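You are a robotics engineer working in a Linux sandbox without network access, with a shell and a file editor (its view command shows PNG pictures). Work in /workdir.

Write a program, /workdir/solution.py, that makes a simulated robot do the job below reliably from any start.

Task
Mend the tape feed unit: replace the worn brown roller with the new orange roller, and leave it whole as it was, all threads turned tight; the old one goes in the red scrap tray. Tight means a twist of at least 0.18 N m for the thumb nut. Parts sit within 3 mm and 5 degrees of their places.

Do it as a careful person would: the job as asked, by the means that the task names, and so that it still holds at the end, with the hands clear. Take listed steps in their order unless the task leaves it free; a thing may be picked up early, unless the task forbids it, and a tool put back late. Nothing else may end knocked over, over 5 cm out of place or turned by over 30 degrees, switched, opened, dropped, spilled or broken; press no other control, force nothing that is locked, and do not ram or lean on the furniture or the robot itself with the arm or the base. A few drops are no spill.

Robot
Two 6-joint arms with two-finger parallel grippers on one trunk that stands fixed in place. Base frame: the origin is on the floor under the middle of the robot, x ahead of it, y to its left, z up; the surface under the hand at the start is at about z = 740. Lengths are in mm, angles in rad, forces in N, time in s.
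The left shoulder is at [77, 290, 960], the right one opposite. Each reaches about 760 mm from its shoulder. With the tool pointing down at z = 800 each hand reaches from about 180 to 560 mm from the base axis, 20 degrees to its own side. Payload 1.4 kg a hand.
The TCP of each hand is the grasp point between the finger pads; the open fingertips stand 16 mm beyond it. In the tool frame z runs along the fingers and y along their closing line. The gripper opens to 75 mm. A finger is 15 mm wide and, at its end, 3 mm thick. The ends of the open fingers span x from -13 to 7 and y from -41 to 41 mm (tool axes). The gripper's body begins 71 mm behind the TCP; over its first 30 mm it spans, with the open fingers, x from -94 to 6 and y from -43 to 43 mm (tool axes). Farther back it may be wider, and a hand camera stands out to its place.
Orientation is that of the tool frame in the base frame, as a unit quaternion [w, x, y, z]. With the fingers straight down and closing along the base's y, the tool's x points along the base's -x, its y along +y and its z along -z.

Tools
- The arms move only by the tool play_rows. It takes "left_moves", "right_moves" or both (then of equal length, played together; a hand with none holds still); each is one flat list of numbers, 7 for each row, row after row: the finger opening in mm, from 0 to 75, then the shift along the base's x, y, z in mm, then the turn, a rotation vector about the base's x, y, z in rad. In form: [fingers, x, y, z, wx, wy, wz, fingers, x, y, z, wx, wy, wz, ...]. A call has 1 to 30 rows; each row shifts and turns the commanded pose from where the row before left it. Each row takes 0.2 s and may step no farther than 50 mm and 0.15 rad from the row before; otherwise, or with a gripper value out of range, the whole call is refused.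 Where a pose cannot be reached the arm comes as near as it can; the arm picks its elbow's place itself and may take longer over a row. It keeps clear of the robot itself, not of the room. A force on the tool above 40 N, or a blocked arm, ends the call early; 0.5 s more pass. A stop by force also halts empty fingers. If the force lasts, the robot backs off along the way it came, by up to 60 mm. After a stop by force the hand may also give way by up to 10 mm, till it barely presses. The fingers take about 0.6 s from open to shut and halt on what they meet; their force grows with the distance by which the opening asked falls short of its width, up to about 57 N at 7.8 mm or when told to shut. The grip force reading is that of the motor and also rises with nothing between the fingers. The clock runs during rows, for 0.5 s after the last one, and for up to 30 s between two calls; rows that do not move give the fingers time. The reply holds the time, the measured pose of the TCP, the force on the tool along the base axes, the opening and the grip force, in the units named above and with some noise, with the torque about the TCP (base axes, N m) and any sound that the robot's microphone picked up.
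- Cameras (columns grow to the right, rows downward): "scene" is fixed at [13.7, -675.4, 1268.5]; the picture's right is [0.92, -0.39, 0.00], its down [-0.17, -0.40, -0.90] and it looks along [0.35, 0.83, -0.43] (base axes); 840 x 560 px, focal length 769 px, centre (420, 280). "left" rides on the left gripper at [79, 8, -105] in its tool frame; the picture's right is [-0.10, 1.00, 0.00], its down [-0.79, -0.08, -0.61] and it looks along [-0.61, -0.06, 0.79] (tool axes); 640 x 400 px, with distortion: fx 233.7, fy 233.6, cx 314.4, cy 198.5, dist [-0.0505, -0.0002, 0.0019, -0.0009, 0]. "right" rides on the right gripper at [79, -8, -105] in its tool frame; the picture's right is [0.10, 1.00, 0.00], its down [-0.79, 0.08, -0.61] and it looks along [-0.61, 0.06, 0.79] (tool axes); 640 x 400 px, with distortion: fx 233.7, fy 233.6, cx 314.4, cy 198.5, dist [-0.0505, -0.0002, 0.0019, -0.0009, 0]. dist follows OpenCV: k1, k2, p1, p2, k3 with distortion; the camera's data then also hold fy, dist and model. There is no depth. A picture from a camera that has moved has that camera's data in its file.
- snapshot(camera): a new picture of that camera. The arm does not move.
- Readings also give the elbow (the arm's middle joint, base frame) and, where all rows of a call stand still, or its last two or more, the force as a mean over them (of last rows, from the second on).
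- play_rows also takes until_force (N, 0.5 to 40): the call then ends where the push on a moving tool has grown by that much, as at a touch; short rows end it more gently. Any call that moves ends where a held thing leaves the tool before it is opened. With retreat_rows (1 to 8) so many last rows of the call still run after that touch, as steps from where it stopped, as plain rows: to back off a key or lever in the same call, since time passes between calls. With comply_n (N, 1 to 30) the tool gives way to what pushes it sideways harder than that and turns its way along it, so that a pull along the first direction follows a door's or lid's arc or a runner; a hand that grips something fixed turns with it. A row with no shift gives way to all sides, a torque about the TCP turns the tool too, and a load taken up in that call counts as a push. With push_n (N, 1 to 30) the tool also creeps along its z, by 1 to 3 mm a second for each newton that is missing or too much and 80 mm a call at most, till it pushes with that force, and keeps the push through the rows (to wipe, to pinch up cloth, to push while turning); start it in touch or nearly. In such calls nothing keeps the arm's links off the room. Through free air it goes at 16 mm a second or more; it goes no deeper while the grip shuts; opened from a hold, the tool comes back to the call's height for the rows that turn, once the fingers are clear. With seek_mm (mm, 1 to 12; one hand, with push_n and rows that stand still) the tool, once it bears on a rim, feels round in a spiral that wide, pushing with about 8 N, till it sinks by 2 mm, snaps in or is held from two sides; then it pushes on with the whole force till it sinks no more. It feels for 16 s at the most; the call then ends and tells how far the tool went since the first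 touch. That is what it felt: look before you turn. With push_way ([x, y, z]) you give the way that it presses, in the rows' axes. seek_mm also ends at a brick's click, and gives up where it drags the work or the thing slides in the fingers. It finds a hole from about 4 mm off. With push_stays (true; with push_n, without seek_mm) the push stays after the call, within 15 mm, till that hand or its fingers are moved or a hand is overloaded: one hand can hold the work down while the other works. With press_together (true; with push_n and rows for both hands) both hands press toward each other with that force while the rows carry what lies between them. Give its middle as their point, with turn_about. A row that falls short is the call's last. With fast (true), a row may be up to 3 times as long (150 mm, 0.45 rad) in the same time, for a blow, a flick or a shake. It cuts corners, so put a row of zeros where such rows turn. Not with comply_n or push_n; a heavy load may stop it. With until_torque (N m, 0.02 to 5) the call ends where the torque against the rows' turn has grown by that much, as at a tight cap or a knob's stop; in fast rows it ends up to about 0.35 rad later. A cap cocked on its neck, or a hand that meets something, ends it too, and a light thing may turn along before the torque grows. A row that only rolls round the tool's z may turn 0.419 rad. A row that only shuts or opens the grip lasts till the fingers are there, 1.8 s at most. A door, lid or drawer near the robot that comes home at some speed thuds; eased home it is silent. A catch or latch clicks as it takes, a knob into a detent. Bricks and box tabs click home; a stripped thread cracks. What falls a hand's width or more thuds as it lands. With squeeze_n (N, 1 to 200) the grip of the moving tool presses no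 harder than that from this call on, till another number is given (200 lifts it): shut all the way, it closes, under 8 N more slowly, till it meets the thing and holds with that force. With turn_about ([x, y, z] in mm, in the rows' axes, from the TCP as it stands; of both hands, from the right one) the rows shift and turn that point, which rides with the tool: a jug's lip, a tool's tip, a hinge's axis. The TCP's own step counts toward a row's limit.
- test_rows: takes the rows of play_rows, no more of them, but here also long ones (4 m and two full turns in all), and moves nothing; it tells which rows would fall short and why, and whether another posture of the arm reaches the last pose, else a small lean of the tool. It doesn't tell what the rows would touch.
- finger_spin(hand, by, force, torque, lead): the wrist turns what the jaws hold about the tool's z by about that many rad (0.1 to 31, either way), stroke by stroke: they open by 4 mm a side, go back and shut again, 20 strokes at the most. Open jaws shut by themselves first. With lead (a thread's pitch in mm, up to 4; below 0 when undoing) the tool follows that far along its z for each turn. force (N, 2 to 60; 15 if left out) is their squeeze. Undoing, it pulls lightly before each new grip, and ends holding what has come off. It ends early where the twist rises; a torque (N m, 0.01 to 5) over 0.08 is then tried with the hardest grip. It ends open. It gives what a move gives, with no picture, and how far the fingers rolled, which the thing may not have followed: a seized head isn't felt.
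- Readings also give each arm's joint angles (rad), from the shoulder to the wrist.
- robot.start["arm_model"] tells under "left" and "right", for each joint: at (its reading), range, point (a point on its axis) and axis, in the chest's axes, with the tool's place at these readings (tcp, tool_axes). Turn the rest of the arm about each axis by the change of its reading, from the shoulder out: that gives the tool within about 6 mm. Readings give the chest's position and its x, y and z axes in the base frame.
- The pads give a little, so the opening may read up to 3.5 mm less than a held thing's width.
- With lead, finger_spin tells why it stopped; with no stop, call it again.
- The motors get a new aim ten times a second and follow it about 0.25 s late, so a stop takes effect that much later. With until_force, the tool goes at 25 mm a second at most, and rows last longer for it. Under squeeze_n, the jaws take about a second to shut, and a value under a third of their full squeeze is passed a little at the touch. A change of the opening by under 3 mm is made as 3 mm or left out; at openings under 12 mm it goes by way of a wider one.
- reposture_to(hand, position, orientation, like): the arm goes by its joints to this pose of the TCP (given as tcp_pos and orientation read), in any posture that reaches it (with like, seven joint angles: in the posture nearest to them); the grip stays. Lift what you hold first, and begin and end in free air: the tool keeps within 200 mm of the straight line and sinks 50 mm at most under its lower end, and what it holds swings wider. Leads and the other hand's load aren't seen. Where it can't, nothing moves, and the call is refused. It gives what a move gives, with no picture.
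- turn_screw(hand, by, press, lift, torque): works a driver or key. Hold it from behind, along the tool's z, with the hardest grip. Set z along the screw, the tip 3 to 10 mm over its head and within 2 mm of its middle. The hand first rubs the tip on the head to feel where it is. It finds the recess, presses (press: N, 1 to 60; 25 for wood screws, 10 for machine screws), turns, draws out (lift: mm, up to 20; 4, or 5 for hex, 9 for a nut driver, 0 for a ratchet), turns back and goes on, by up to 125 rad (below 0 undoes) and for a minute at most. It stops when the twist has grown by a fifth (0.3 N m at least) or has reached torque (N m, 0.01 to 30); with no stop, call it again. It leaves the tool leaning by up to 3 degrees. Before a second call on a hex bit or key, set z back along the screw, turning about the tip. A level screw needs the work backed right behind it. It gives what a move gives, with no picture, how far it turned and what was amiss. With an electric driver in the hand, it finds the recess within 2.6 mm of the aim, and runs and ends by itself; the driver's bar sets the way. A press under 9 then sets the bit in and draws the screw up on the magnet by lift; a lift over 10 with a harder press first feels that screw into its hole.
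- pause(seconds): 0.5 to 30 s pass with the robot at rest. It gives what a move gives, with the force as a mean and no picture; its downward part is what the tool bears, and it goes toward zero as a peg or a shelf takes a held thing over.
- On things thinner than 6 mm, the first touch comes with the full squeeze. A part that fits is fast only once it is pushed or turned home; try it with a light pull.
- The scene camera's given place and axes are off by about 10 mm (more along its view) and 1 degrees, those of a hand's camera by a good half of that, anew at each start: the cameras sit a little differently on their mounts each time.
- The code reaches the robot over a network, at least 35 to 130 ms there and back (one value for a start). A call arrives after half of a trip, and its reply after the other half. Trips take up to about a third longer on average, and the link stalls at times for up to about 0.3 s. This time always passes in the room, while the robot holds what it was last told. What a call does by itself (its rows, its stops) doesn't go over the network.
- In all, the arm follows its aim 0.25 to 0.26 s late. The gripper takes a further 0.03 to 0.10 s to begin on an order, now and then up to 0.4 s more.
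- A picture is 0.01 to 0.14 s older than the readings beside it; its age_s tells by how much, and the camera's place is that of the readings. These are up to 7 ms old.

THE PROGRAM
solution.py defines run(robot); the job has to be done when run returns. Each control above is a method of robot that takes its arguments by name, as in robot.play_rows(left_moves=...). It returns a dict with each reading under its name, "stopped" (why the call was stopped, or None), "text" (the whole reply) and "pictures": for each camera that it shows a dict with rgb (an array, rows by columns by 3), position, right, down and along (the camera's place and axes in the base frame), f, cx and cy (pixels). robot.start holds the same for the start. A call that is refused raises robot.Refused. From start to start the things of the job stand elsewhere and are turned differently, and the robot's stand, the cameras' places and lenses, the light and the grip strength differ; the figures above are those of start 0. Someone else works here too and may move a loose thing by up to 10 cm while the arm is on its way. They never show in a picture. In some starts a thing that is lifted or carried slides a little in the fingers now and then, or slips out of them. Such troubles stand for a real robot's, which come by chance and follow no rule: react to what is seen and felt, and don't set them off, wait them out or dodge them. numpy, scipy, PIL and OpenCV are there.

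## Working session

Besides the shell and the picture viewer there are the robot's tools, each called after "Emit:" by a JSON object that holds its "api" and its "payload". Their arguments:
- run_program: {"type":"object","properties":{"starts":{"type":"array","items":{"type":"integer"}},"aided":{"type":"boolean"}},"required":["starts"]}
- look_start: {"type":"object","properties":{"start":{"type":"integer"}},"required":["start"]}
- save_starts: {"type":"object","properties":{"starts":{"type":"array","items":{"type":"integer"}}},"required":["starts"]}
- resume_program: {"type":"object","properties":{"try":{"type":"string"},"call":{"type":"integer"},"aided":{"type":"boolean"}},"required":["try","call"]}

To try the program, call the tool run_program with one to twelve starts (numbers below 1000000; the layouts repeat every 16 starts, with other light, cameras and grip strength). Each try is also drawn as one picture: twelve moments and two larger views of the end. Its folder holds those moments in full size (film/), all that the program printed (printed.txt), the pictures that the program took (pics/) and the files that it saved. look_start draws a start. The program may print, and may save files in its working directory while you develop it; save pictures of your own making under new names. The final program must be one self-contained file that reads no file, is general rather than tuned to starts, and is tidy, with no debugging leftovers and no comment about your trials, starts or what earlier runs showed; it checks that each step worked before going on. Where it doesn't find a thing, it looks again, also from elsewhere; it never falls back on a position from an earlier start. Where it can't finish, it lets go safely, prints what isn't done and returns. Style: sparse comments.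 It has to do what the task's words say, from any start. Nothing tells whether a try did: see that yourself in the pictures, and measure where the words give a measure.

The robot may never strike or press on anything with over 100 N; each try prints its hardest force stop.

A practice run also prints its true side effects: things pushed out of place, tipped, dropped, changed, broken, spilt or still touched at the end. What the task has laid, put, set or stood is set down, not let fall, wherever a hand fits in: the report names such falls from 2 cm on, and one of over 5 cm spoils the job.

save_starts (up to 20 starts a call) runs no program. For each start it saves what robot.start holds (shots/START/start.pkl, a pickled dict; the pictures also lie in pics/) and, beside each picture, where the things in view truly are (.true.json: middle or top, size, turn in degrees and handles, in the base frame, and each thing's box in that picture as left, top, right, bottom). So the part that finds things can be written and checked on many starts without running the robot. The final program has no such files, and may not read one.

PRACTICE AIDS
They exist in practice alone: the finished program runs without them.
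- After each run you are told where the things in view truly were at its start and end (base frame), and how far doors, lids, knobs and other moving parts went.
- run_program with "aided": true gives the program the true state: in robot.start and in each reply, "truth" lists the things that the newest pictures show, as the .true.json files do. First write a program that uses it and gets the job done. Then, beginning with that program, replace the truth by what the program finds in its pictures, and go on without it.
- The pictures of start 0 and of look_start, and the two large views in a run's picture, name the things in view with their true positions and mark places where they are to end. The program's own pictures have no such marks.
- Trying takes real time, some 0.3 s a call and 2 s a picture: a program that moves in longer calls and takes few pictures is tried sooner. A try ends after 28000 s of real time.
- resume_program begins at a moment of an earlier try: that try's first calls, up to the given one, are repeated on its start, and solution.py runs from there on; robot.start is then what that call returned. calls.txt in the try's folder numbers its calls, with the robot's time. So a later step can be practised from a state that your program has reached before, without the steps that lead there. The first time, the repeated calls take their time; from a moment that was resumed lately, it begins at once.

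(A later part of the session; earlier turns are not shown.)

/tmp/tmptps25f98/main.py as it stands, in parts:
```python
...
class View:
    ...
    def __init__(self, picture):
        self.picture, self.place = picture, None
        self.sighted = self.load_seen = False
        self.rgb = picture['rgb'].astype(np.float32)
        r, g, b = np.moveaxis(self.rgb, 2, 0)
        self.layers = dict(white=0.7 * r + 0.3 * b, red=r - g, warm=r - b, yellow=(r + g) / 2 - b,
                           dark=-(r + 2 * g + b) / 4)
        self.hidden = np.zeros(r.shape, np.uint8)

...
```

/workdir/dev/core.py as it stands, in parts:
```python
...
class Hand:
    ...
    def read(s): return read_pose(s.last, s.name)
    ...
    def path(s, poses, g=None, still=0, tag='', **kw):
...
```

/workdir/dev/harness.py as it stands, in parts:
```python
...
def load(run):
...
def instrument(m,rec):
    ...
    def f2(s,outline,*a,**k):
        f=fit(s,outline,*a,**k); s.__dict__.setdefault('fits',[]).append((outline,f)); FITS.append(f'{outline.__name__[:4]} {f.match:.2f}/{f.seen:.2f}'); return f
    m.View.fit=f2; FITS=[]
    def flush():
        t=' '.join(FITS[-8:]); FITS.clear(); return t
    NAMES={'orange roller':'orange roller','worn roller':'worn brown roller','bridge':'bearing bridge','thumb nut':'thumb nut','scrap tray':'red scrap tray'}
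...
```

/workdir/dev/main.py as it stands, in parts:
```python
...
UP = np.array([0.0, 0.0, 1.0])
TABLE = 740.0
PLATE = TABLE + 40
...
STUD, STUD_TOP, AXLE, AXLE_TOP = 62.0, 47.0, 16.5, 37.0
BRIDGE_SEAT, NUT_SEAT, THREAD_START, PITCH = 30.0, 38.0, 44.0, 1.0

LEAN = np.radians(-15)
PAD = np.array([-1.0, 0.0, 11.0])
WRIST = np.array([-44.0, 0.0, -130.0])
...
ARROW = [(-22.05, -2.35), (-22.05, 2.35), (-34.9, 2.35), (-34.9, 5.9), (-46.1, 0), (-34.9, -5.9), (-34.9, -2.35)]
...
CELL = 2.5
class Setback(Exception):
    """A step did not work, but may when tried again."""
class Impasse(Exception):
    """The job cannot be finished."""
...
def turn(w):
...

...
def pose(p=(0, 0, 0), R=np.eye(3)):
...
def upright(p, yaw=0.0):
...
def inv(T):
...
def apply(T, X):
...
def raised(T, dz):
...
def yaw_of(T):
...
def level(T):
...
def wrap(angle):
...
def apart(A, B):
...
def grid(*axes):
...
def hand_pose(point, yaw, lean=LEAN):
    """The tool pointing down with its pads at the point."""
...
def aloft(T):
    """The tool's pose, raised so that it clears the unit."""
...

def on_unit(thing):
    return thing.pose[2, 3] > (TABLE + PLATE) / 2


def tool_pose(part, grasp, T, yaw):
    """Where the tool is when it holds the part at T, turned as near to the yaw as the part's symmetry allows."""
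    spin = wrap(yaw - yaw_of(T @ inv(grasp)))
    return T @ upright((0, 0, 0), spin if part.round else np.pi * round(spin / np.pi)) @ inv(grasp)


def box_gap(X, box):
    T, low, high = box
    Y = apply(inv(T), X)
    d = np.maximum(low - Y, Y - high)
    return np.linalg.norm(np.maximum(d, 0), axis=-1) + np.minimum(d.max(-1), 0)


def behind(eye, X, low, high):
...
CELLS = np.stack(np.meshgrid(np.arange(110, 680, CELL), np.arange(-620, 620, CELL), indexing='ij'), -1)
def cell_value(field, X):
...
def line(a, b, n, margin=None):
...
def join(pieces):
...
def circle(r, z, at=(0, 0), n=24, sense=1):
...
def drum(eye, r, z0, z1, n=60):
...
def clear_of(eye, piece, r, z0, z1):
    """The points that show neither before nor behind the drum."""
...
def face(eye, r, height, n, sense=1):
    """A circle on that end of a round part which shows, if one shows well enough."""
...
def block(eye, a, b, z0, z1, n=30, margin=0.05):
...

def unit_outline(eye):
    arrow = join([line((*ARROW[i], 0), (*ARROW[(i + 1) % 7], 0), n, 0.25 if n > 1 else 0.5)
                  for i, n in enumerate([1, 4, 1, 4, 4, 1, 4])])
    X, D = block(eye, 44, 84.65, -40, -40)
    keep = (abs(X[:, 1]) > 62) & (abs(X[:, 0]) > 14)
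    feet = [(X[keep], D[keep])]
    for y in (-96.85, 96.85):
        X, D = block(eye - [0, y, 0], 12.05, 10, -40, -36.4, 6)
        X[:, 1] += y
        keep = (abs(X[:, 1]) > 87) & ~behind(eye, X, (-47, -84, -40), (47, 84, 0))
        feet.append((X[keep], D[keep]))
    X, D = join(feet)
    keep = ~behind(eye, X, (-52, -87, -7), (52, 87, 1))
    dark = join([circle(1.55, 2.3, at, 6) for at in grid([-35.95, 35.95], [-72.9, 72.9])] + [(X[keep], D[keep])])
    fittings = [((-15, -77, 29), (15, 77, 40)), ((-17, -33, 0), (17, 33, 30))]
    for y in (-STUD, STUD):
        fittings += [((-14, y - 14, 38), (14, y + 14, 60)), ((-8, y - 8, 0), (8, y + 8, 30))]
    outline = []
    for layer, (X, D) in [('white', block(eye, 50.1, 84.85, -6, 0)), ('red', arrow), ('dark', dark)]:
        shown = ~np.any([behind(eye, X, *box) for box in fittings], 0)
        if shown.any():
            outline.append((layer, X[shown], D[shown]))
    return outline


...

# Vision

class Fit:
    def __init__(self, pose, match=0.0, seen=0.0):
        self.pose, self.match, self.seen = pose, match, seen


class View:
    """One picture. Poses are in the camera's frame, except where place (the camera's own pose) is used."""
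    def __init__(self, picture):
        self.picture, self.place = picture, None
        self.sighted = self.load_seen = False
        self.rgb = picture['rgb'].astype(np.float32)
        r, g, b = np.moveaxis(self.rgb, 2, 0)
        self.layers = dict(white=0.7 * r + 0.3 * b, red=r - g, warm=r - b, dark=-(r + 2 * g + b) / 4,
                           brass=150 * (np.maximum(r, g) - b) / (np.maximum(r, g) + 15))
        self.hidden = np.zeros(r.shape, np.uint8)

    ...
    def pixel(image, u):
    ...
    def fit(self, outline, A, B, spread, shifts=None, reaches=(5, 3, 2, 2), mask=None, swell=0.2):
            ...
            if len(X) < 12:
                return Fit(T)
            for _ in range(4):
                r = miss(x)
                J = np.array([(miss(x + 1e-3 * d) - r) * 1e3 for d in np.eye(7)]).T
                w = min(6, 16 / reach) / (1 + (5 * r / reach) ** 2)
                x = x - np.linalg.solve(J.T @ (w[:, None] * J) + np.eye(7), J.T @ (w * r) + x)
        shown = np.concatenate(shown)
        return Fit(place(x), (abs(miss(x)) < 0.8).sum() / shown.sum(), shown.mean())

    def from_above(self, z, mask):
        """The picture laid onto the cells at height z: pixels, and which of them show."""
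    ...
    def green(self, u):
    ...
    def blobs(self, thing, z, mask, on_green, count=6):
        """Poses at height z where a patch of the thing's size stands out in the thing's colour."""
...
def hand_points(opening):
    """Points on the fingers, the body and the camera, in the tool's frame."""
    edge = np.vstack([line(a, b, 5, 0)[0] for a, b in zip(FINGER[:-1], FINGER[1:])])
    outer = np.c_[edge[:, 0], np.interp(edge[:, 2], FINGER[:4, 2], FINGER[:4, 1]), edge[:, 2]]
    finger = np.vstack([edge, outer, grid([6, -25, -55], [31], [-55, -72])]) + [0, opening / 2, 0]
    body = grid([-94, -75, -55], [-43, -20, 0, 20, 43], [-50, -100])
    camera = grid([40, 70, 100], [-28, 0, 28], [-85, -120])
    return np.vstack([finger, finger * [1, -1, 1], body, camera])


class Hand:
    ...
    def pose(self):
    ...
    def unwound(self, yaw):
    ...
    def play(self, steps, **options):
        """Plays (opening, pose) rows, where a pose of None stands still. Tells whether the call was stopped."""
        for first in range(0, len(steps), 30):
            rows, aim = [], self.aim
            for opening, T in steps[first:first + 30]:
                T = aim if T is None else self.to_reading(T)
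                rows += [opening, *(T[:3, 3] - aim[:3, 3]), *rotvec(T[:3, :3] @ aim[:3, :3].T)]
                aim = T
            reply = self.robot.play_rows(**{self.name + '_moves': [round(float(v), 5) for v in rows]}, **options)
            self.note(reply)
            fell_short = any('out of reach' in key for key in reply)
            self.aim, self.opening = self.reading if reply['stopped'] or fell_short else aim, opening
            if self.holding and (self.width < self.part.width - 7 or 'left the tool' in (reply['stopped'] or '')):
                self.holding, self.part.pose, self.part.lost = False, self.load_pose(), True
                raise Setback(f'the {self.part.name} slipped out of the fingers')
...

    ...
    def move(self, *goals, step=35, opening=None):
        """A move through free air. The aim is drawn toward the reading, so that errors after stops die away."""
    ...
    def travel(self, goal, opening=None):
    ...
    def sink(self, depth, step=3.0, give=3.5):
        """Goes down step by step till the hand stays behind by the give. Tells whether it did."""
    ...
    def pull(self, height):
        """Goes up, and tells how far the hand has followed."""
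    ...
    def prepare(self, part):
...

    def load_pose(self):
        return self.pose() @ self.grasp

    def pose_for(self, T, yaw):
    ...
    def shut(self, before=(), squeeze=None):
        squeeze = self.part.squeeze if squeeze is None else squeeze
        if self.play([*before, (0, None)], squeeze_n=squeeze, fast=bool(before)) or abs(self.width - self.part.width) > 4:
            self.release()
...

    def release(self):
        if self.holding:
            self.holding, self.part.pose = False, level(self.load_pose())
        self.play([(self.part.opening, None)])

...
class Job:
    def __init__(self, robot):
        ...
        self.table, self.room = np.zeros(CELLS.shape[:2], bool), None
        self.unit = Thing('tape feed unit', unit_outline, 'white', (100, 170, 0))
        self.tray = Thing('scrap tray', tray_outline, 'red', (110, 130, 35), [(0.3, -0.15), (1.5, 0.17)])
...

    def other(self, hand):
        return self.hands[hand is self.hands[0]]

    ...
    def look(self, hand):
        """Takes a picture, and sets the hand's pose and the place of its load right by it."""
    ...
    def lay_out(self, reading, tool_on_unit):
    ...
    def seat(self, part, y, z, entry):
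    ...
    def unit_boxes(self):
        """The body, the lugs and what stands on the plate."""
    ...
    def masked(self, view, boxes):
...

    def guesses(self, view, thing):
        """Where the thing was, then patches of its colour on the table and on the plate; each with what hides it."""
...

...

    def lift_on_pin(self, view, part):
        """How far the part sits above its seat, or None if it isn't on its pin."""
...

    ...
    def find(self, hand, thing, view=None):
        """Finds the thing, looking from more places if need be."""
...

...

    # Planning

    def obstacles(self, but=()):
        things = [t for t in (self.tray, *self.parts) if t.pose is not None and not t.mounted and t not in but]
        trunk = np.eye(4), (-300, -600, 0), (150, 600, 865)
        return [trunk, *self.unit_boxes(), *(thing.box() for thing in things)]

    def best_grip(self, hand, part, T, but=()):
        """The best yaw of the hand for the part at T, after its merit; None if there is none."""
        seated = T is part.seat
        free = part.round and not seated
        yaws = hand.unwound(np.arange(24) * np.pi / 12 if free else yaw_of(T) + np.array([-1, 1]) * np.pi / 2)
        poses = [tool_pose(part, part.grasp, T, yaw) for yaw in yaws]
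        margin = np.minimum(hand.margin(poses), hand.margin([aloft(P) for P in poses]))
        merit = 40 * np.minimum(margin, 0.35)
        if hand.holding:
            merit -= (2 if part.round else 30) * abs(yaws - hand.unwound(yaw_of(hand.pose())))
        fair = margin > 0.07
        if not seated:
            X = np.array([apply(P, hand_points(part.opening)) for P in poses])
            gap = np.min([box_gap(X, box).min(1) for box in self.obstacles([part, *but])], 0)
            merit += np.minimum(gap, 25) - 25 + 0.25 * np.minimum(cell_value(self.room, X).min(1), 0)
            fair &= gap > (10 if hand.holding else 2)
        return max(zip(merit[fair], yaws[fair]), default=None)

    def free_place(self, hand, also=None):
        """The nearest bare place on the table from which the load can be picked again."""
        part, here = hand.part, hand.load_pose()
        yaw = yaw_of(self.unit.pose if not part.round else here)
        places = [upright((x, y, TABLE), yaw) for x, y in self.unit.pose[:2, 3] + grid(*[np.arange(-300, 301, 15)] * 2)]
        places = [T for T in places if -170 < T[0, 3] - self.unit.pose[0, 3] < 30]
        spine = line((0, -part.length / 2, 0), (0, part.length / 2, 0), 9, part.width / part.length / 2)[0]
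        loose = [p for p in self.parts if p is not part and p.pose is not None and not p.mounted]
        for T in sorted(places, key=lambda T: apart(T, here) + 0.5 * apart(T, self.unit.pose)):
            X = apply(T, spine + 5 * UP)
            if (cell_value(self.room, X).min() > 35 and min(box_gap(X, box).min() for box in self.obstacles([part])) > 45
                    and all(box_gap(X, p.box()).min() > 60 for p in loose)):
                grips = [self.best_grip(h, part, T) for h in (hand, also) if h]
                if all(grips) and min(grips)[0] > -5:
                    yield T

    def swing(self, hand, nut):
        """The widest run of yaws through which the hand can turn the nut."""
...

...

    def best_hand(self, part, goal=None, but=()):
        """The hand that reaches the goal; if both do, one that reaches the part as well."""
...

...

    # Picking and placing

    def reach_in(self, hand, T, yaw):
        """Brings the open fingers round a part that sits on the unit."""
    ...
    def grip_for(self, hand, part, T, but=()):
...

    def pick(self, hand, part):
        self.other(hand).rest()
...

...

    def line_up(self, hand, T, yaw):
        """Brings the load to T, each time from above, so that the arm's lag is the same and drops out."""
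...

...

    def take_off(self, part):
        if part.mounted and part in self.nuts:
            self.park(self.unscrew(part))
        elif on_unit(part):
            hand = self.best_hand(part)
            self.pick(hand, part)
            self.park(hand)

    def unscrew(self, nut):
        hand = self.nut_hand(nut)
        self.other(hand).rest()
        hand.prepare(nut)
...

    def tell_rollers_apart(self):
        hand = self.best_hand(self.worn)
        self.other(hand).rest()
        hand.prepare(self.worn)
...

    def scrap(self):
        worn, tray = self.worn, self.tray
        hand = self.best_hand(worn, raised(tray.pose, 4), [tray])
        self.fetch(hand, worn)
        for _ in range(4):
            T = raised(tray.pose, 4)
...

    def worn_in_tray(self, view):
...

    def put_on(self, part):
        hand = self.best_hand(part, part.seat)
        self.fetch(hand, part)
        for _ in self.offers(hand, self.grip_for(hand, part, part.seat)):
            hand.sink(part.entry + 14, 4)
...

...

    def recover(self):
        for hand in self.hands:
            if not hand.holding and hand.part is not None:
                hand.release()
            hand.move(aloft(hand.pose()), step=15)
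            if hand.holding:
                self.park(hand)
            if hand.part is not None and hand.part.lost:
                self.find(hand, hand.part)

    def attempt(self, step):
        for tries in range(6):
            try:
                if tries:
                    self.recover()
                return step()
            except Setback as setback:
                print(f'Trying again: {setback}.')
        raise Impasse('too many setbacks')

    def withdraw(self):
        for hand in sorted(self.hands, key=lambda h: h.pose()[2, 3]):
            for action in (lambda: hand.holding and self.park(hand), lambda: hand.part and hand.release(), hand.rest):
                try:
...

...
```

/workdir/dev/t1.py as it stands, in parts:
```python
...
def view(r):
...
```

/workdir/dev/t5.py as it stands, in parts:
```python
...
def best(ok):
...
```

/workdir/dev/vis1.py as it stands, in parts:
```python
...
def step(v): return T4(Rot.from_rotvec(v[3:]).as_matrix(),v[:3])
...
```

```bash
cd /workdir && python3 - <<'EOF'
s=open('dev/main.py').read()
def sub(old,new,n=1):
    global s
    assert s.count(old)>=1,old
    assert n==0 or s.count(old)==n,(old,s.count(old))
    s=s.replace(old,new)
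def between(a,b,new):
    global s
    i=s.index(a); j=s.index(b,i); s=s[:i]+new+s[j:]

sub("LEAN = np.radians(-15)\n","LEAN, LEANS = np.radians(-15), np.radians([-45, -30, -15, 0, 15, 35])\n")
between('def on_unit(thing):','def box_gap','''def tool_pose(part, grasp, T, yaw):
    """Where the tool is when it holds the part at T, turned as near to the yaw as the part's symmetry allows."""
    spin, middle = wrap(yaw - yaw_of(T @ inv(grasp))), apply(T, part.middle)
    return upright(middle, spin if part.round else np.pi * round(spin / np.pi)) @ pose(-middle) @ T @ inv(grasp)


''')
between('def unit_outline(eye):','# Vision','''# Things

class Thing:
    """Its frame lies in the middle of its underside, with y along its length."""
    tilts, profile, tints = (0,), None, None

    def __init__(self, name):
        self.name, self.round, self.middle = name, self.width == self.length, self.height / 2 * UP
        self.hull = np.vstack([circle(r, z)[0] for r, z in self.profile]) if self.round else self.corners()
        self.pose, self.seat, self.entry = None, None, None
        self.mounted = self.lost = False

    def loose_outline(self, eye):
        return self.outline(eye)

    def box(self):
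        half = np.array([self.width, self.length, 0]) / 2
        return self.pose, -half, half + self.height * UP

    def corners(self):
        return grid([-self.width / 2, self.width / 2], [-self.length / 2, self.length / 2], [0, self.height])

    def footing(self):
        """The point under its middle that is as low as its lowest."""
        return np.r_[apply(self.pose, self.middle)[:2], apply(self.pose, self.hull)[:, 2].min()]

    def stands(self):
        return self.pose[2, 2] > 0.99

    def on_unit(self):
        return self.footing()[2] > (TABLE + PLATE) / 2

    def resting(self, R):
        """Its pose, turned by R, on a footing at the origin."""
        return pose((*-(R @ self.middle)[:2], -(self.hull @ R[2]).min()), R)

    def ways_to_rest(self):
        return [self.resting(turn(yaw * UP) @ turn([0, np.radians(tilt), 0]))
                for tilt in self.tilts for yaw in (np.arange(12) * np.pi / 6 if tilt % 180 else [0])]

    def has_tint(self, view, T):
        low, high = self.tints
        tint = view.tint(T, circle(0.38 * self.width, self.tint_height)[0])
        return np.all((tint > low) & (tint < high))

    def stamp(self, yaw, margin):
        reach = np.ceil((np.hypot(self.width, self.length) / 2 + 15) / CELL)
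        axis = np.arange(-reach, reach + 1) * CELL
        X = grid(axis, axis, [0]) @ turn(yaw * UP)
        if self.round:
            inside = np.linalg.norm(X, axis=1) < self.width / 2 + margin
        else:
            inside = (abs(X[:, 0]) < self.width / 2 + margin) & (abs(X[:, 1]) < self.length / 2 + margin)
        return inside.reshape(len(axis), -1).astype(np.float32)


class Unit(Thing):
    """Its frame lies on top of the plate, and the red arrow points along -x."""
    width, length, height, layer = 100, 170, 0, 'white'

    def outline(self, eye):
        arrow = join([line((*ARROW[i], 0), (*ARROW[(i + 1) % 7], 0), n, 0.25 if n > 1 else 0.5)
                      for i, n in enumerate([1, 4, 1, 4, 4, 1, 4])])
        X, D = block(eye, 44, 84.65, -40, -40)
        keep = (abs(X[:, 1]) > 62) & (abs(X[:, 0]) > 14)
        feet = [(X[keep], D[keep])]
        for y in (-96.85, 96.85):
            X, D = block(eye - [0, y, 0], 12.05, 10, -40, -36.4, 6)
            X[:, 1] += y
            keep = (abs(X[:, 1]) > 87) & ~behind(eye, X, (-47, -84, -40), (47, 84, 0))
            feet.append((X[keep], D[keep]))
        X, D = join(feet)
        keep = ~behind(eye, X, (-52, -87, -7), (52, 87, 1))
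        screws = [circle(1.55, 2.3, at, 6) for at in grid([-35.95, 35.95], [-72.9, 72.9])]
        pieces = dict(white=block(eye, 50.1, 84.85, -6, 0), red=arrow, dark=join(screws + [(X[keep], D[keep])]))
        fittings = [((-15, -77, 29), (15, 77, 40)), ((-17, -33, 0), (17, 33, 30))]
        for y in (-STUD, STUD):
            fittings += [((-14, y - 14, 38), (14, y + 14, 60)), ((-8, y - 8, 0), (8, y + 8, 30))]
        outline = []
        for layer, (X, D) in pieces.items():
            shown = ~np.any([behind(eye, X, *box) for box in fittings], 0)
            outline.append((layer, X[shown], D[shown]))
        return outline


class Tray(Thing):
    width, length, height, layer = 110, 130, 35, 'red'
    tints, tint_height = [(0.3, -0.15), (1.5, 0.17)], 5

    def outline(self, eye):
        return [('red', *block(eye, 55, 65, 35, 35, 15, 0.15))]


class Part(Thing):
    """A thing that is handled. A grasp is its pose in the tool's frame."""
    reversible = True

    def __init__(self, name, tints=None):
        super().__init__(name)
        self.tints, self.opening = tints or self.tints, self.width + 15
        self.grasp = inv(hand_pose(self.grip * UP, np.pi / 2))

    def span(self, grasp):
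        return self.height if abs(grasp[1, 2]) > 0.8 else self.width

    def upright_lean(self, grasp):
        """The lean of the hand that would stand it up."""
        axis = -grasp[:3, 2] if self.reversible and grasp[2, 2] > 0 else grasp[:3, 2]
        return None if abs(axis[1]) > 0.6 else np.arctan2(axis[0], -axis[2])

    def grip_pose(self, yaw, lean):
        """The tool's pose for a grip, at the nearest yaw that suits the way it lies."""
        if not self.round:
            return self.pose @ hand_pose(self.grip * UP, np.copysign(np.pi / 2, wrap(yaw - yaw_of(self.pose))), lean)
        if self.stands():
            return hand_pose(apply(self.pose, self.grip * UP), yaw, lean)
        if self.pose[2, 2] > -0.99:
            yaw += wrap(4 * (np.arctan2(self.pose[1, 2], self.pose[0, 2]) - yaw)) / 4
        return hand_pose(np.maximum(apply(self.pose, self.middle), self.footing() + 11 * UP), yaw, lean)


class Bridge(Part):
    width, length, height, layer, grip, squeeze = 26, 150, 8, 'white', 6, 40
    tints, tint_height = [(-0.3, -0.25), (0.2, 0.2)], 8

    def outline(self, eye):
        X, D = circle(12.6, 8, n=36)
        X[:, 1] += 61.7 * np.sign(X[:, 1].round(6))
        sides = [line((12.6, -STUD, 8), (12.6, STUD, 8), 25), line((-12.6, STUD, 8), (-12.6, -STUD, 8), 25)]
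        holes = [circle(r, 8, (0, side * y), 12, -1) for r, y in ((3.65, STUD), (4.5, AXLE)) for side in (-1, 1)]
        return [('white', *join([(X, D)] + sides + holes))]


class Roller(Part):
    width, length, height, layer, grip, squeeze = 31, 31, 22, 'red', 11, 30
    tilts, profile, tint_height = (0, 90), [(15.75, 0), (15.75, 22)], 20

    def outline(self, eye):
        return [('warm', *join([drum(eye, 15.75, 1.5, 20.6), face(eye, 8, 22, 24, -1)]))]


class Nut(Part):
    width, length, height, layer, grip, squeeze = 25, 25, 16, 'brass', 12.5, 40
    tilts, profile, reversible = (0, 45, 90, 180), [(7, 0), (12.5, 5.4), (12.5, 16)], False
    tints, tint_height = [(-0.6, 0.2), (0.37, 3)], 14

    def outline(self, eye):
        return [('yellow', *drum(eye, 12.45, 5.4, 15.8)), ('dark', *face(eye, 3.2, 16, 16))]

    def loose_outline(self, eye):
        """On the table the nut mirrors the green, and stands out only by its lack of blue."""
        head, collar = (12.55, 5.4, 15.8), (7, 0, 5.4)
        shape = join([clear_of(eye, drum(eye, *head), *collar), clear_of(eye, drum(eye, *collar, 36), *head)])
        return [('brass', *shape), ('dark', *face(eye, 3.1, 16, 16))]


''')
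sub('''    def __init__(self, pose, match=0.0, seen=0.0):
        self.pose, self.match, self.seen = pose, match, seen
''','''    def __init__(self, pose, match=0.0, seen=0.0, strain=0.0):
        self.pose, self.match, self.seen, self.merit = pose, match, seen, match - 0.01 * strain
''')
sub("shown.sum(), shown.mean())","shown.sum(), shown.mean(), x @ x)")
sub("""        self.layers = dict(white=0.7 * r + 0.3 * b, red=r - g, warm=r - b, dark=-(r + 2 * g + b) / 4,
                           brass=""","""        self.layers = dict(white=0.7 * r + 0.3 * b, red=r - g, warm=r - b, yellow=(r + g) / 2 - b,
                           dark=-(r + 2 * g + b) / 4, brass=""")
sub("unit_outline","self.unit.outline",0)

# Hand
sub("""            reply = self.robot.play_rows(**{self.name + '_moves': [round(float(v), 5) for v in rows]}, **options)
""","""            try:
                reply = self.robot.play_rows(**{self.name + '_moves': [round(float(v), 5) for v in rows]}, **options)
            except self.robot.Refused as refusal:
                raise Setback(f'a move was refused ({refusal})') from None
""")
sub("""            if self.holding and (self.width < self.part.width - 7 or 'left the tool' in (reply['stopped'] or '')):""",
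"""            if self.holding and (self.width < self.span() - 7 or 'left the tool' in (reply['stopped'] or '')):""")
sub("""    def load_pose(self):""","""    def span(self):
        return self.part.span(self.grasp)

    def load_pose(self):""")
sub("abs(self.width - self.part.width) > 4","abs(self.width - self.span()) > 4")
sub("False, level(self.load_pose())","False, self.load_pose()")
sub("""    camera = grid([40, 70, 100], [-28, 0, 28], [-85, -120])
    return np.vstack([finger, finger * [1, -1, 1], body, camera])""","""    camera, wrist = grid([40, 70, 100], [-28, 0, 28], [-85, -120]), grid([-80, -10], [-35, 35], [-140, -180])
    return np.vstack([finger, finger * [1, -1, 1], body, camera, wrist])""")

between("        self.unit = Thing('tape feed unit'","    def other(self","""        self.unit, self.tray, self.bridge = Unit('tape feed unit'), Tray('scrap tray'), Bridge('bridge')
        self.new = Roller('orange roller', [(0.37, 0.17), (1.2, 0.7)])
        self.worn = Roller('worn roller', [(0.1, 0.08), (0.42, 0.45)])
        self.nuts = [Nut('thumb nut'), Nut('thumb nut')]
        self.parts = [self.new, self.worn, self.bridge, *self.nuts]
        self.setbacks, self.dice = 0, np.random.default_rng(0)

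""")
between("    def guesses(self, view, thing):","    def lift_on_pin",'''    def footings(self, view, thing):
        """Where the thing was, then where patches of its colour are; each with a mask of what hides that level."""
        boxes, z = self.unit_boxes(), 0.6 * thing.height
        levels = {TABLE: (self.masked(view, boxes), None), PLATE: (view.hidden, boxes[0])}
        if self.bridge.mounted and thing in self.nuts:
            levels[PLATE + NUT_SEAT] = view.hidden, self.bridge.box()
        if thing.pose is not None and not thing.lost:
            x, y, floor = thing.footing()
            floor = min(levels, key=lambda height: abs(height - floor))
            yield upright((x, y, floor), 0 if thing.round else yaw_of(thing.pose)), levels[floor][0]
        found = []
        for floor, (mask, support) in levels.items():
            if support is None:
                found += [(raised(T, -z), mask) for T in view.blobs(thing, floor + z, mask, 0.3)]
            elif thing.lost:
                found += [(raised(T, -z), mask) for T in view.blobs(thing, floor + z, mask, 0)
                          if box_gap(T[:3, 3] - (z + 2) * UP, support) < 3]
        others = [part.footing() for part in self.loose_parts() if part is not thing and part.name == thing.name]
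        others += [nut.footing() for nut in self.nuts if nut.mounted and thing in self.nuts]
        found = [(T, mask) for T, mask in found if all(np.linalg.norm(T[:3, 3] - at) > 22 for at in others)]
        yield from found if thing.pose is None else sorted(found, key=lambda footing: apart(footing[0], thing.pose))

    def spot(self, view, thing):
        if thing.lost and self.spot_at_home(view, thing):
            return True
        near, spread = np.arange(-9, 9.1, 1.5), [10, 10, 2 if view.sighted else 8, 0.02, 0.02, 0.3]
        for footing, mask in self.footings(view, thing):
            A, fits = inv(view.place) @ footing, []
            for B in thing.ways_to_rest():
                fit = view.fit(thing.loose_outline, A, B, spread, grid(near, near, [0]), mask=mask, swell=0.35)
                fits.append((fit.merit + 0.04 * (B[2, 2] > 0.99), fit, B))
                if fit.match < 0.2 or fit.merit > 0.95:
                    break
            merit, fit, B = max(fits, key=lambda entry: entry[0])
            if merit > 0.78 and fit.seen > 0.5 and thing.has_tint(view, fit.pose):
                thing.pose, thing.lost = level(view.place @ fit.pose @ inv(B)) @ B, False
                return True
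        return False

    def spot_at_home(self, view, part):
        """Tells whether a lost part has landed on its pin, or in the tray if it is the worn roller."""
        lift = None if part.seat is None or not view.sighted else self.lift_on_pin(view, part)
        if lift is not None:
            part.pose, part.lost, part.mounted = raised(part.seat, lift), False, True
        elif part is self.worn and self.worn_in_tray(view):
            part.pose, part.lost = raised(self.tray.pose, 4), False
        return not part.lost

''')
between("    # Planning","    def swing(self",'''    # Planning

    def loose_parts(self):
        return [part for part in self.parts if part.pose is not None and not part.mounted and not part.lost]

    def obstacles(self, but=()):
        trunk = np.eye(4), (-300, -600, 0), (150, 600, 865)
        return [trunk, *self.unit_boxes(), *(t.box() for t in (self.tray, *self.loose_parts()) if t not in but)]

    def rate(self, hand, part, poses, but=(), seated=False):
        """The merit of each pose of the tool at the part. After setbacks, chance has a say, so that tries differ."""
        margin = np.minimum(hand.margin(poses), hand.margin([aloft(P) for P in poses]))
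        merit, fair = 40 * np.minimum(margin, 0.35), margin > 0.07
        if hand.holding:
            yaws = hand.unwound(np.array([yaw_of(P) for P in (hand.pose(), *poses)]))
            merit -= (2 if part.round else 30) * abs(yaws[1:] - yaws[0])
        if not seated:
            X = np.array([apply(P, hand_points(part.opening)) for P in poses])
            gap = np.min([box_gap(X, box).min(1) for box in self.obstacles([part, *but])], 0)
            past_table = np.minimum(cell_value(self.room, X) + 0.5 * (X[..., 2] - TABLE), 0).min(1)
            merit += np.minimum(gap, 25) - 25 + 0.5 * past_table + self.setbacks * self.dice.random(len(poses))
            fair &= gap > (10 if hand.holding else 2)
        return np.where(fair, merit, -np.inf)

    def best_grip(self, hand, part, T, but=(), grasp=None):
        """The best yaw of the hand for the part at T, after its merit; None if there is none."""
        seated = part.seat is not None and apart(T, part.seat) < 1 and T[2, 3] > PLATE - 5
        free = part.round and not seated
        yaws = hand.unwound(np.arange(24) * np.pi / 12 if free else yaw_of(T) + np.array([-1, 1]) * np.pi / 2)
        poses = [tool_pose(part, part.grasp if grasp is None else grasp, T, yaw) for yaw in yaws]
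        merit = self.rate(hand, part, poses, but, seated)
        return (merit.max(), yaws[merit.argmax()]) if np.isfinite(merit.max()) else None

    def any_grip(self, part):
        """Hand, yaw and lean for a part however it lies, best such that it can be stood up."""
        options = []
        for hand in self.hands:
            grips = grid(hand.unwound(np.arange(24) * np.pi / 12), LEANS)
            poses = [part.grip_pose(*grip) for grip in grips]
            for P, (_, lean), merit in zip(poses, grips, self.rate(hand, part, poses)):
                needed = part.upright_lean(inv(P) @ part.pose)
                tilt_left = np.pi if needed is None else abs(needed - np.clip(needed, LEANS[0], LEANS[-1]))
                options.append((merit - 60 * tilt_left - 10 * abs(lean - LEAN), hand, yaw_of(P), lean))
        merit, *grip = max(options, key=lambda option: option[0])
        if not np.isfinite(merit):
            raise Setback(f'no hand gets at the {part.name}')
        return grip

    def free_places(self, hand, taker):
        """Pose and yaw for the load at bare places from which the taker can pick it again, the nearest first."""
        part, here = hand.part, hand.load_pose()
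        needed = part.upright_lean(hand.grasp)
        lean = LEAN if needed is None else np.clip(needed, LEANS[0], LEANS[-1])
        rest = part.resting((hand_pose(UP, np.pi / 2, lean) @ hand.grasp)[:3, :3]) if part.round else np.eye(4)
        offsets = grid(np.arange(-165, 30, 15), np.arange(-300, 301, 15), [TABLE - PLATE])
        places = [self.unit.pose @ pose(offset) for offset in offsets]
        spine = line((0, -part.length / 2, 0), (0, part.length / 2, 0), 9, part.width / part.length / 2)[0]
        for T in sorted(places, key=lambda T: apart(T, here) + 0.5 * apart(T, self.unit.pose)):
            X = apply(T, spine + 5 * UP)
            if (cell_value(self.room, X).min() > 35 and min(box_gap(X, box).min() for box in self.obstacles([part])) > 45
                    and all(box_gap(X, p.box()).min() > 60 for p in self.loose_parts() if p is not part)):
                grips = [self.best_grip(hand, part, T @ rest, grasp=hand.grasp), self.best_grip(taker, part, T)]
                if all(grips) and min(grips)[0] > -5:
                    yield T @ rest, grips[0][1]

''')
between("    def best_hand(self, part","    # Picking and placing",'''    def best_hand(self, part, goal, but=()):
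        """The hand that reaches the goal; if both do, one that reaches the part as well."""
        def merit(hand):
            grips = [self.best_grip(hand, part, T, but) for T in (goal, level(part.pose))]
            at_work = 0.01 * apart(hand.pose(), hand.rest_pose)
            return [grip is not None for grip in grips], sum(grip[0] for grip in grips if grip) + at_work

        hand = max(self.hands, key=merit)
        if not merit(hand)[0][0]:
            raise Impasse(f'no hand gets at the place of the {part.name}')
        return hand

''')
between("    def pick(self, hand, part):","    def line_up(self",'''    def close_in(self, hand, part, yaw, lean):
        """Brings the open fingers round a loose part, unless it lies otherwise than was thought."""
        at, tilt = part.footing(), part.pose[2, 2]

        def as_thought():
            return np.linalg.norm(part.footing() - at) < 20 and abs(part.pose[2, 2] - tilt) < 0.1 and not part.mounted

        hand.travel(aloft(part.grip_pose(yaw, lean)), part.opening)
        self.find(hand, part)
        if not as_thought():
            return False
        self.other(hand).rest()
        hand.travel(raised(part.grip_pose(yaw, lean), 28), part.opening)
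        at = part.footing()
        if not self.spot(self.look(hand), part):
            raise Setback(f'the {part.name} does not show from close by')
        if not as_thought():
            return False
        goal = part.grip_pose(yaw, lean)
        hand.move(raised(goal, 22), goal, step=10)
        hand.grasp = inv(goal) @ part.pose
        return True

    def pick(self, hand, part, yaw, lean=LEAN):
        self.other(hand).rest()
        hand.prepare(part)
        if part.mounted:
            self.reach_in(hand, part.pose, yaw)
        elif not self.close_in(hand, part, yaw, lean):
            return False
        hand.shut()
        hand.holding, mounted, part.mounted = True, part.mounted, False
        if mounted and hand.pull(part.entry + 8) < part.entry:
            hand.sink(part.entry + 10)
            hand.release()
            part.pose, part.mounted = part.seat, True
            raise Setback(f'the {part.name} sticks')
        hand.move(aloft(hand.pose()), step=20)
        return True

    def fetch(self, hand, part):
        """Gets the part into this hand. If it has fallen over or is out of reach, it is first put somewhere better."""
        for _ in range(10):
            grip = part.stands() and self.best_grip(hand, part, part.pose)
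            if not grip:
                self.shift(part, hand)
            elif self.pick(hand, part, grip[1]):
                return
        raise Setback(f'the {part.name} cannot be picked')

    def shift(self, part, taker=None):
        if part.mounted:
            hand = self.best_hand(part, part.pose)
            yaw, lean = self.grip_for(hand, part, part.pose), LEAN
        else:
            hand, yaw, lean = self.any_grip(part)
        if self.pick(hand, part, yaw, lean):
            self.park(hand, taker)

    def set_down(self, hand, T, yaw):
        hand.move(aloft(hand.pose_for(T, yaw)), hand.pose_for(raised(T, 9), yaw), step=20)
        if not hand.sink(27):
            raise Setback(f'the {hand.part.name} found no footing')
        hand.release()
        hand.move(aloft(hand.pose()))

    def park(self, hand, taker=None):
        part = hand.part
        for T, yaw in self.free_places(hand, taker or hand):
            hand.travel(aloft(hand.pose_for(T, yaw)))
            if self.is_bare(self.look(hand), part, T):
                self.set_down(hand, T, yaw)
                return self.find(hand, part)
        raise Impasse(f'there is no room to put the {part.name} down')

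    def is_bare(self, view, part, T):
        u, shown = view.from_above(TABLE, self.masked(view, self.obstacles([part])[1:]))
        half = np.array([part.width, part.length, 0]) / 2
        shown &= box_gap(np.dstack([CELLS, np.full(shown.shape, TABLE)]), (level(T), -half, half + UP)) < 15
        white = (view.pixel(view.layers['white'], u) > 150) & ~view.green(u)
        taken = shown & (white | (view.pixel(view.layers['warm'], u) > 25))
        if taken.sum() * CELL ** 2 < 120:
            return True
        self.room = np.minimum(self.room, CELL * distance_transform_edt(~taken))
        return False

''')
between("    def take_off(self, part):","    def unscrew(self",'''    def take_off(self, part):
        for _ in range(5):
            if not part.on_unit():
                return
            if part.mounted and part in self.nuts:
                self.park(self.unscrew(part))
            else:
                self.shift(part)
        raise Setback(f'the {part.name} is still on the unit')

''')
sub("hand = self.best_hand(self.worn)\n","hand = self.best_hand(self.worn, self.worn.seat)\n")
sub("""        worn, tray = self.worn, self.tray
""","""        worn, tray = self.worn, self.tray
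        if apart(worn.pose, tray.pose) < 30:
            return
""")
sub("""    def put_on(self, part):
""","""    def put_on(self, part):
        if part.mounted and part.pose[2, 3] < part.seat[2, 3] + 2:
            return
""")
between("    def recover(self):","    def withdraw(self",'''    def recover(self):
        for hand in self.hands:
            if not hand.holding and hand.part is not None and hand.opening == 0:
                hand.release()
            if apart(hand.pose(), hand.rest_pose) > 40:
                hand.move(aloft(hand.pose()), step=15)
            if hand.holding:
                self.park(hand)
        for part in self.parts:
            if part.lost:
                self.find(min(self.hands, key=lambda hand: apart(hand.pose(), part.pose)), part)

    def attempt(self, step):
        for self.setbacks in range(8):
            try:
                if self.setbacks:
                    self.recover()
                return step()
            except Setback as setback:
                print(f'Trying again: {setback}.')
        raise Impasse('too many setbacks')

''')
open('dev/main.py','w').write(s)
h=open('dev/harness.py').read()
h=h.replace("FITS.append(f'{outline.__name__[:4]} {f.match:.2f}/{f.seen:.2f}')","FITS.append((getattr(getattr(outline,'__self__',None),'name','fingers').split()[-1][:4],f))")
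h=h.replace("t=' '.join(FITS[-8:]); FITS.clear(); return t","F=sorted(FITS,key=lambda f:-f[1].merit)[:3] if len(FITS)>4 else FITS; t=(f'[{len(FITS)}] ' if len(FITS)>4 else '')+' '.join(f'{n} {f.match:.2f}({f.merit:.2f})/{f.seen:.2f}' for n,f in F); FITS.clear(); return t")
h=h.replace("""return f"err {p-(t['centre']-U0)} tilt {t['tilt']}\"""","""return f"err {p-(t['centre']-U0)} tilt {deg(np.arccos(np.clip(T[2,2],-1,1))):.0f}/{t['tilt']}\"""")
open('dev/harness.py','w').write(h)
EOF
grep -n "on_unit(\|free_place\b\|\.grip\b" dev/main.py; python3 -c "
import sys; sys.path.insert(0,'dev'); import main"
```

```text
215:    def on_unit(self):
286:        self.grasp = inv(hand_pose(self.grip * UP, np.pi / 2))
299:            return self.pose @ hand_pose(self.grip * UP, np.copysign(np.pi / 2, wrap(yaw - yaw_of(self.pose))), lean)
301:            return hand_pose(apply(self.pose, self.grip * UP), yaw, lean)
1151:            if not part.on_unit():
```

```bash
cd /workdir && python3 - <<'EOF'
s=open('dev/main.py').read()
s=s.replace("if fit.match < 0.2 or fit.merit > 0.95:","if not 0.2 < fits[0][0] < 0.99:")
open('dev/main.py','w').write(s)
EOF
cat > dev/t14.py <<'EOF'
"""spot on cached views, from the true place (+noise)"""
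import sys,pickle,time
sys.path.insert(0,'/workdir/dev')
import numpy as np, main as m, harness
np.set_printoptions(precision=1,suppress=True,linewidth=200)
rng=np.random.default_rng(0)
fit=m.View.fit; F=[]
def f2(s,o,A,B,*a,**k):
    f=fit(s,o,A,B,*a,**k); F.append((round(np.degrees(np.arccos(B[2,2]))),f)); return f
m.View.fit=f2
for run in sys.argv[1:]:
  rec=harness.Rec(None,run); job=m.Job(rec); last=-9
  for c in pickle.load(open(f'/workdir/cache/{run}.pkl','rb')):
    if c['unit'] is None or c['holding'] or c['n']>430: continue
    if job.unit.pose is None: job.lay_out(c['unit'],np.eye(4)); 
    for p,k in zip(job.parts,c['mounted']): p.mounted=k
    v=m.View(c['picture']); v.hidden=c['hidden']; v.place=c['place']; v.sighted=c['sighted']
    for t in c['truth'] or []:
        th={'thumb nut':m.Nut('thumb nut'),'orange roller':job.new,'worn brown roller':job.worn,'bearing bridge':job.bridge}.get(t['name'])
        if th is None or th.mounted: continue
        p=m.apply(c['unit'],np.array(t['centre'])-c['U0'])
        tool=c['place']@c['tool']
        if p[2]>762 or np.linalg.norm((p-tool[:3,3])[:2])>70 or t['foot_top_z'][0]>742: continue
        th.pose=m.upright((*(p[:2]+rng.normal(size=2)*2),740),0); th.lost=False; F.clear(); t0=time.time()
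        r=job.spot(v,th); best={}
        for k,f in F: best[k]=max(best.get(k,(0,0)),(round(f.merit,2),round(f.match,2)))
        print(run[-2:],c['n'],t['name'],t['tilt'],'dist',round(np.linalg.norm(p-c['place'][:3,3])),'S' if v.sighted else '-',r,round(np.degrees(np.arccos(th.pose[2,2]))),m.apply(th.pose,th.middle)-p,{k:tuple(map(float,b)) for k,b in best.items()},f'{time.time()-t0:.1f}s',(f"az {np.degrees(np.arctan2(th.pose[1,2],th.pose[0,2])):.0f}" if t['tilt'] else ''))
EOF
python3 dev/t14.py 018_start1 018_start12
```

```text
t1 51 thumb nut 0 dist 220 S True 0 [-1.4 -0.2  0. ] {0: (0.96, 0.96)} 0.0s 
t1 53 thumb nut 0 dist 273 S True 0 [ 1.3  0.5 -0.7] {0: (0.92, 0.95), 45: (0.82, 0.82), 90: (0.79, 0.8), 180: (0.79, 0.81)} 0.5s 
t1 93 thumb nut 0 dist 239 S True 0 [0.8 0.4 0.1] {0: (0.98, 1.0)} 0.0s 
t1 110 bearing bridge 9 dist 229 S False 0 [  2.6   1.9 -12. ] {0: (0.36, 0.51)} 0.7s az 0
t1 110 thumb nut 9 dist 253 S False 0 [-1.4 -2.5 -1. ] {0: (0.26, 0.37), 45: (0.53, 0.54), 90: (0.38, 0.53), 180: (0.36, 0.44)} 0.5s az 0
t1 136 orange roller 0 dist 242 S True 0 [-1.5 -0.3  2.3] {0: (0.98, 1.0)} 0.0s 
t1 138 orange roller 0 dist 175 - True 0 [-1.1 -0.6  1.5] {0: (0.99, 1.0)} 0.0s 
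t1 166 bearing bridge 9 dist 232 S False 0 [ -2.5  -1.5 -12. ] {0: (0.48, 0.67)} 0.7s az 0
t1 166 thumb nut 9 dist 256 S False 0 [-1.1 -0.6 -1. ] {0: (0.96, 1.0), 45: (0.4, 0.4), 90: (0.32, 0.32), 180: (0.24, 0.24)} 0.6s az 0
t1 168 bearing bridge 9 dist 173 S False 0 [  0.8   2.1 -12. ] {0: (0.35, 0.38)} 0.7s az 0
t1 168 thumb nut 9 dist 202 S False 0 [-0.3  2.7 -1. ] {0: (0.95, 1.0), 45: (0.99, 1.0), 90: (0.99, 1.0), 180: (0.97, 1.0)} 0.5s az 0
t1 198 thumb nut 0 dist 235 S True 0 [-0.7 -0.3 -0.2] {0: (1.0, 1.0)} 0.0s 
t1 200 thumb nut 0 dist 220 S True 0 [  48.8 -182.8   -1. ] {0: (0.98, 1.0)} 0.1s 
t1 202 thumb nut 0 dist 228 S True 0 [-0.6  0.3 -0.8] {0: (0.97, 0.99)} 0.0s 
t1 204 thumb nut 0 dist 224 S True 0 [  49.4 -183.1   -1.3] {0: (0.97, 1.0)} 0.1s 
t1 210 thumb nut 0 dist 225 S True 0 [  48.3 -182.1   -0.5] {0: (0.97, 1.0)} 0.1s 
t1 212 thumb nut 0 dist 231 S True 0 [-0.8  0.1 -0.4] {0: (0.99, 1.0)} 0.0s 
t1 214 thumb nut 0 dist 222 S True 0 [  49.1 -183.1   -1.1] {0: (0.97, 1.0)} 0.1s 
t1 216 thumb nut 0 dist 230 S True 0 [-0.6 -0.3  0. ] {0: (0.98, 1.0)} 0.0s 
t1 222 thumb nut 0 dist 222 S True 0 [  48.6 -182.6   -0.7] {0: (0.98, 1.0)} 0.1s 
t1 224 thumb nut 0 dist 224 S True 0 [  48.9 -182.6   -1. ] {0: (0.99, 1.0)} 0.1s 
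t1 226 thumb nut 0 dist 232 S True 0 [-0.8 -0.1 -0.3] {0: (0.95, 0.96)} 0.0s 
t1 228 thumb nut 0 dist 223 S True 0 [  48.9 -182.8   -0.9] {0: (0.98, 1.0)} 0.1s 
t1 234 thumb nut 0 dist 230 S True 0 [-0.5 -0.4  0.4] {0: (0.99, 1.0)} 0.0s 
t1 236 thumb nut 0 dist 222 S True 0 [  48.9 -182.6   -1. ] {0: (0.98, 1.0)} 0.1s 
t1 238 thumb nut 0 dist 228 S True 0 [-0.5 -0.1 -0.4] {0: (0.98, 1.0)} 0.0s 
t1 240 thumb nut 0 dist 222 S True 0 [  48.8 -183.    -1.1] {0: (0.97, 1.0)} 0.1s 
t1 246 thumb nut 0 dist 228 S True 0 [-0.5  0.2 -0.5] {0: (0.99, 1.0)} 0.0s 
t1 248 thumb nut 0 dist 142 S True 0 [-1.4 -2.3  2.4] {0: (0.95, 0.98), 45: (0.54, 0.57), 90: (0.55, 0.57), 180: (0.01, 0.07)} 0.5s 
t1 254 thumb nut 0 dist 223 S True 0 [ 1.2  0.4 -0.8] {0: (0.95, 0.98), 45: (0.74, 0.74), 90: (0.71, 0.72), 180: (0.78, 0.8)} 0.5s 
t1 256 thumb nut 0 dist 150 - True 0 [ 1.1  0.9 -2. ] {0: (0.99, 1.0)} 0.0s 
t1 317 thumb nut 0 dist 223 S False 0 [ 3.5 -1.   0. ] {0: (0.36, 0.4), 45: (0.49, 0.53), 90: (0.41, 0.45), 180: (0.29, 0.33)} 2.3s 
t1 319 thumb nut 0 dist 273 S False 0 [ 0.7 -0.5  0. ] {0: (0.28, 0.32), 45: (0.44, 0.47), 90: (0.47, 0.52), 180: (0.27, 0.33)} 2.4s 
t1 321 thumb nut 0 dist 274 S False 0 [3.2 2.6 0. ] {0: (0.36, 0.37), 45: (0.48, 0.54), 90: (0.52, 0.61), 180: (0.38, 0.39)} 2.9s 
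t1 323 thumb nut 0 dist 226 S False 0 [ 1.3 -4.4  0. ] {0: (0.33, 0.39), 45: (0.51, 0.54), 90: (0.44, 0.45), 180: (0.37, 0.37)} 2.5s 
t1 325 thumb nut 0 dist 273 S False 0 [0.1 1.4 0. ] {0: (0.38, 0.41), 45: (0.46, 0.48), 90: (0.52, 0.56), 180: (0.43, 0.45)} 2.9s 
t1 327 thumb nut 0 dist 135 - False 0 [ 2.  -1.2  0. ] {0: (0.26, 0.33), 45: (0.33, 0.34), 90: (0.41, 0.49), 180: (0.28, 0.32)} 1.5s 
t1 335 thumb nut 90 dist 215 S False 0 [ 3.6 -2.6 -5. ] {0: (0.35, 0.39), 45: (0.46, 0.49), 90: (0.38, 0.42), 180: (0.4, 0.44)} 2.4s az 0
t1 337 thumb nut 90 dist 265 S False 0 [-1.3  1.9 -5. ] {0: (0.37, 0.39), 45: (0.47, 0.52), 90: (0.51, 0.56), 180: (0.35, 0.36)} 2.4s az 0
t1 339 thumb nut 90 dist 263 S True 90 [ 0.1  0.5 -1. ] {0: (0.41, 0.41), 45: (0.73, 0.75), 90: (0.97, 0.98), 180: (0.19, 0.19)} 0.4s az -130
t1 344 thumb nut 90 dist 239 S False 0 [ 0.4 -1.3 -5. ] {0: (0.39, 0.42), 45: (0.5, 0.53), 90: (0.43, 0.49), 180: (0.35, 0.4)} 2.3s az 0
t1 346 thumb nut 90 dist 280 S False 0 [-0.8 -2.2 -5. ] {0: (0.37, 0.39), 45: (0.47, 0.51), 90: (0.48, 0.6), 180: (0.31, 0.33)} 1.9s az 0
t1 348 thumb nut 90 dist 286 S True 90 [ 0.1  0.  -1.2] {0: (0.48, 0.49), 45: (0.66, 0.67), 90: (0.96, 0.98), 180: (0.37, 0.37)} 0.5s az -130
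t1 354 thumb nut 90 dist 237 S False 0 [ 1.2  2.6 -5. ] {0: (0.32, 0.34), 45: (0.46, 0.48), 90: (0.39, 0.46), 180: (0.32, 0.38)} 2.4s az 0
t1 356 thumb nut 90 dist 281 S False 0 [-1.5  3.4 -5. ] {0: (0.37, 0.4), 45: (0.45, 0.47), 90: (0.5, 0.58), 180: (0.36, 0.39)} 2.4s az 0
t1 358 thumb nut 90 dist 288 S False 0 [-0.6  3.1 -5. ] {0: (0.51, 0.51), 45: (0.68, 0.69), 90: (0.99, 1.0), 180: (0.48, 0.49)} 1.0s az 0
t1 364 thumb nut 90 dist 234 S False 0 [-0.9 -1.5 -5. ] {0: (0.32, 0.35), 45: (0.47, 0.51), 90: (0.39, 0.46), 180: (0.34, 0.39)} 2.4s az 0
t1 366 thumb nut 90 dist 279 S False 0 [ 0.5  2.1 -5. ] {0: (0.39, 0.4), 45: (0.44, 0.48), 90: (0.51, 0.6), 180: (0.33, 0.35)} 2.0s az 0
t1 368 thumb nut 90 dist 288 S False 0 [ 0.3 -1.2 -5. ] {0: (0.5, 0.51), 45: (0.71, 0.72), 90: (0.99, 1.0), 180: (0.44, 0.46)} 1.0s az 0
t1 374 thumb nut 90 dist 234 S False 0 [-2.7 -2.8 -5. ] {0: (0.39, 0.41), 45: (0.47, 0.51), 90: (0.42, 0.49), 180: (0.28, 0.34)} 2.5s az 0
t1 376 thumb nut 90 dist 281 S False 0 [ 1.  2. -5.] {0: (0.35, 0.37), 45: (0.47, 0.5), 90: (0.49, 0.51), 180: (0.34, 0.37)} 2.5s az 0
t1 378 thumb nut 90 dist 290 S False 0 [-0.3 -2.1 -5. ] {0: (0.55, 0.55), 45: (0.71, 0.71), 90: (0.97, 0.98), 180: (0.32, 0.33)} 1.0s az 0
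t1 388 thumb nut 90 dist 235 S False 0 [ 1.7 -2.6 -5. ] {0: (0.33, 0.36), 45: (0.51, 0.53), 90: (0.4, 0.47), 180: (0.37, 0.4)} 2.4s az 0
t1 390 thumb nut 90 dist 281 S False 0 [-1.4  1.2 -5. ] {0: (0.41, 0.43), 45: (0.47, 0.5), 90: (0.47, 0.55), 180: (0.39, 0.4)} 2.4s az 0
t1 392 thumb nut 90 dist 290 S False 0 [-4.5  0.8 -5. ] {0: (0.43, 0.43), 45: (0.64, 0.68), 90: (0.97, 0.98), 180: (0.39, 0.4)} 0.9s az 0
t1 398 thumb nut 90 dist 233 S False 0 [-1.2  0.2 -5. ] {0: (0.3, 0.32), 45: (0.52, 0.55), 90: (0.39, 0.46), 180: (0.27, 0.28)} 2.4s az 0
t1 400 thumb nut 90 dist 281 S False 0 [-0.2  0.4 -5. ] {0: (0.35, 0.36), 45: (0.45, 0.47), 90: (0.48, 0.57), 180: (0.42, 0.42)} 2.5s az 0
t1 402 thumb nut 90 dist 289 S False 0 [ 1.4 -1.5 -5. ] {0: (0.47, 0.47), 45: (0.64, 0.69), 90: (0.99, 1.0), 180: (0.22, 0.22)} 0.9s az 0
t1 408 thumb nut 90 dist 233 S False 0 [ 2.8  1.5 -5. ] {0: (0.35, 0.37), 45: (0.49, 0.52), 90: (0.39, 0.42), 180: (0.25, 0.29)} 2.5s az 0
t1 410 thumb nut 90 dist 280 S False 0 [ 1.7  2.3 -5. ] {0: (0.38, 0.4), 45: (0.47, 0.48), 90: (0.48, 0.56), 180: (0.27, 0.29)} 2.5s az 0
t1 412 thumb nut 90 dist 289 S True 90 [ 0.2  0.  -1.2] {0: (0.42, 0.42), 45: (0.69, 0.69), 90: (0.99, 1.0), 180: (0.5, 0.51)} 0.5s az -129
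t1 418 thumb nut 90 dist 234 S False 0 [ 0.2 -2.9 -5. ] {0: (0.33, 0.36), 45: (0.48, 0.51), 90: (0.42, 0.43), 180: (0.29, 0.35)} 2.5s az 0
t1 420 thumb nut 90 dist 281 S False 0 [-0.3 -1.5 -5. ] {0: (0.34, 0.36), 45: (0.45, 0.47), 90: (0.47, 0.54), 180: (0.35, 0.36)} 2.6s az 0
t1 422 thumb nut 90 dist 290 S False 0 [-2.8  0.5 -5. ] {0: (0.43, 0.44), 45: (0.65, 0.65), 90: (0.98, 1.0), 180: (0.4, 0.4)} 1.0s az 0/workdir/dev/t14.py:27: RuntimeWarning: invalid value encountered in arccos
  print(run[-2:],c['n'],t['name'],t['tilt'],'dist',round(np.linalg.norm(p-c['place'][:3,3])),'S' if v.sighted else '-',r,round(np.degrees(np.arccos(th.pose[2,2]))),m.apply(th.pose,th.middle)-p,{k:tuple(map(float,b)) for k,b in best.items()},f'{time.time()-t0:.1f}s',(f"az {np.degrees(np.arctan2(th.pose[1,2],th.pose[0,2])):.0f}" if t['tilt'] else ''))
Traceback (most recent call last):
  File "/workdir/dev/t14.py", line 27, in <module>
    print(run[-2:],c['n'],t['name'],t['tilt'],'dist',round(np.linalg.norm(p-c['place'][:3,3])),'S' if v.sighted else '-',r,round(np.degrees(np.arccos(th.pose[2,2]))),m.apply(th.pose,th.middle)-p,{k:tuple(map(float,b)) for k,b in best.items()},f'{time.time()-t0:.1f}s',(f"az {np.degrees(np.arctan2(th.pose[1,2],th.pose[0,2])):.0f}" if t['tilt'] else ''))
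                                                                                                                           ~~~~~^^^^^^^^^^^^^^^^^^^^^^^^^^^^^^^^^^^^^
ValueError: cannot convert float NaN to integer
```

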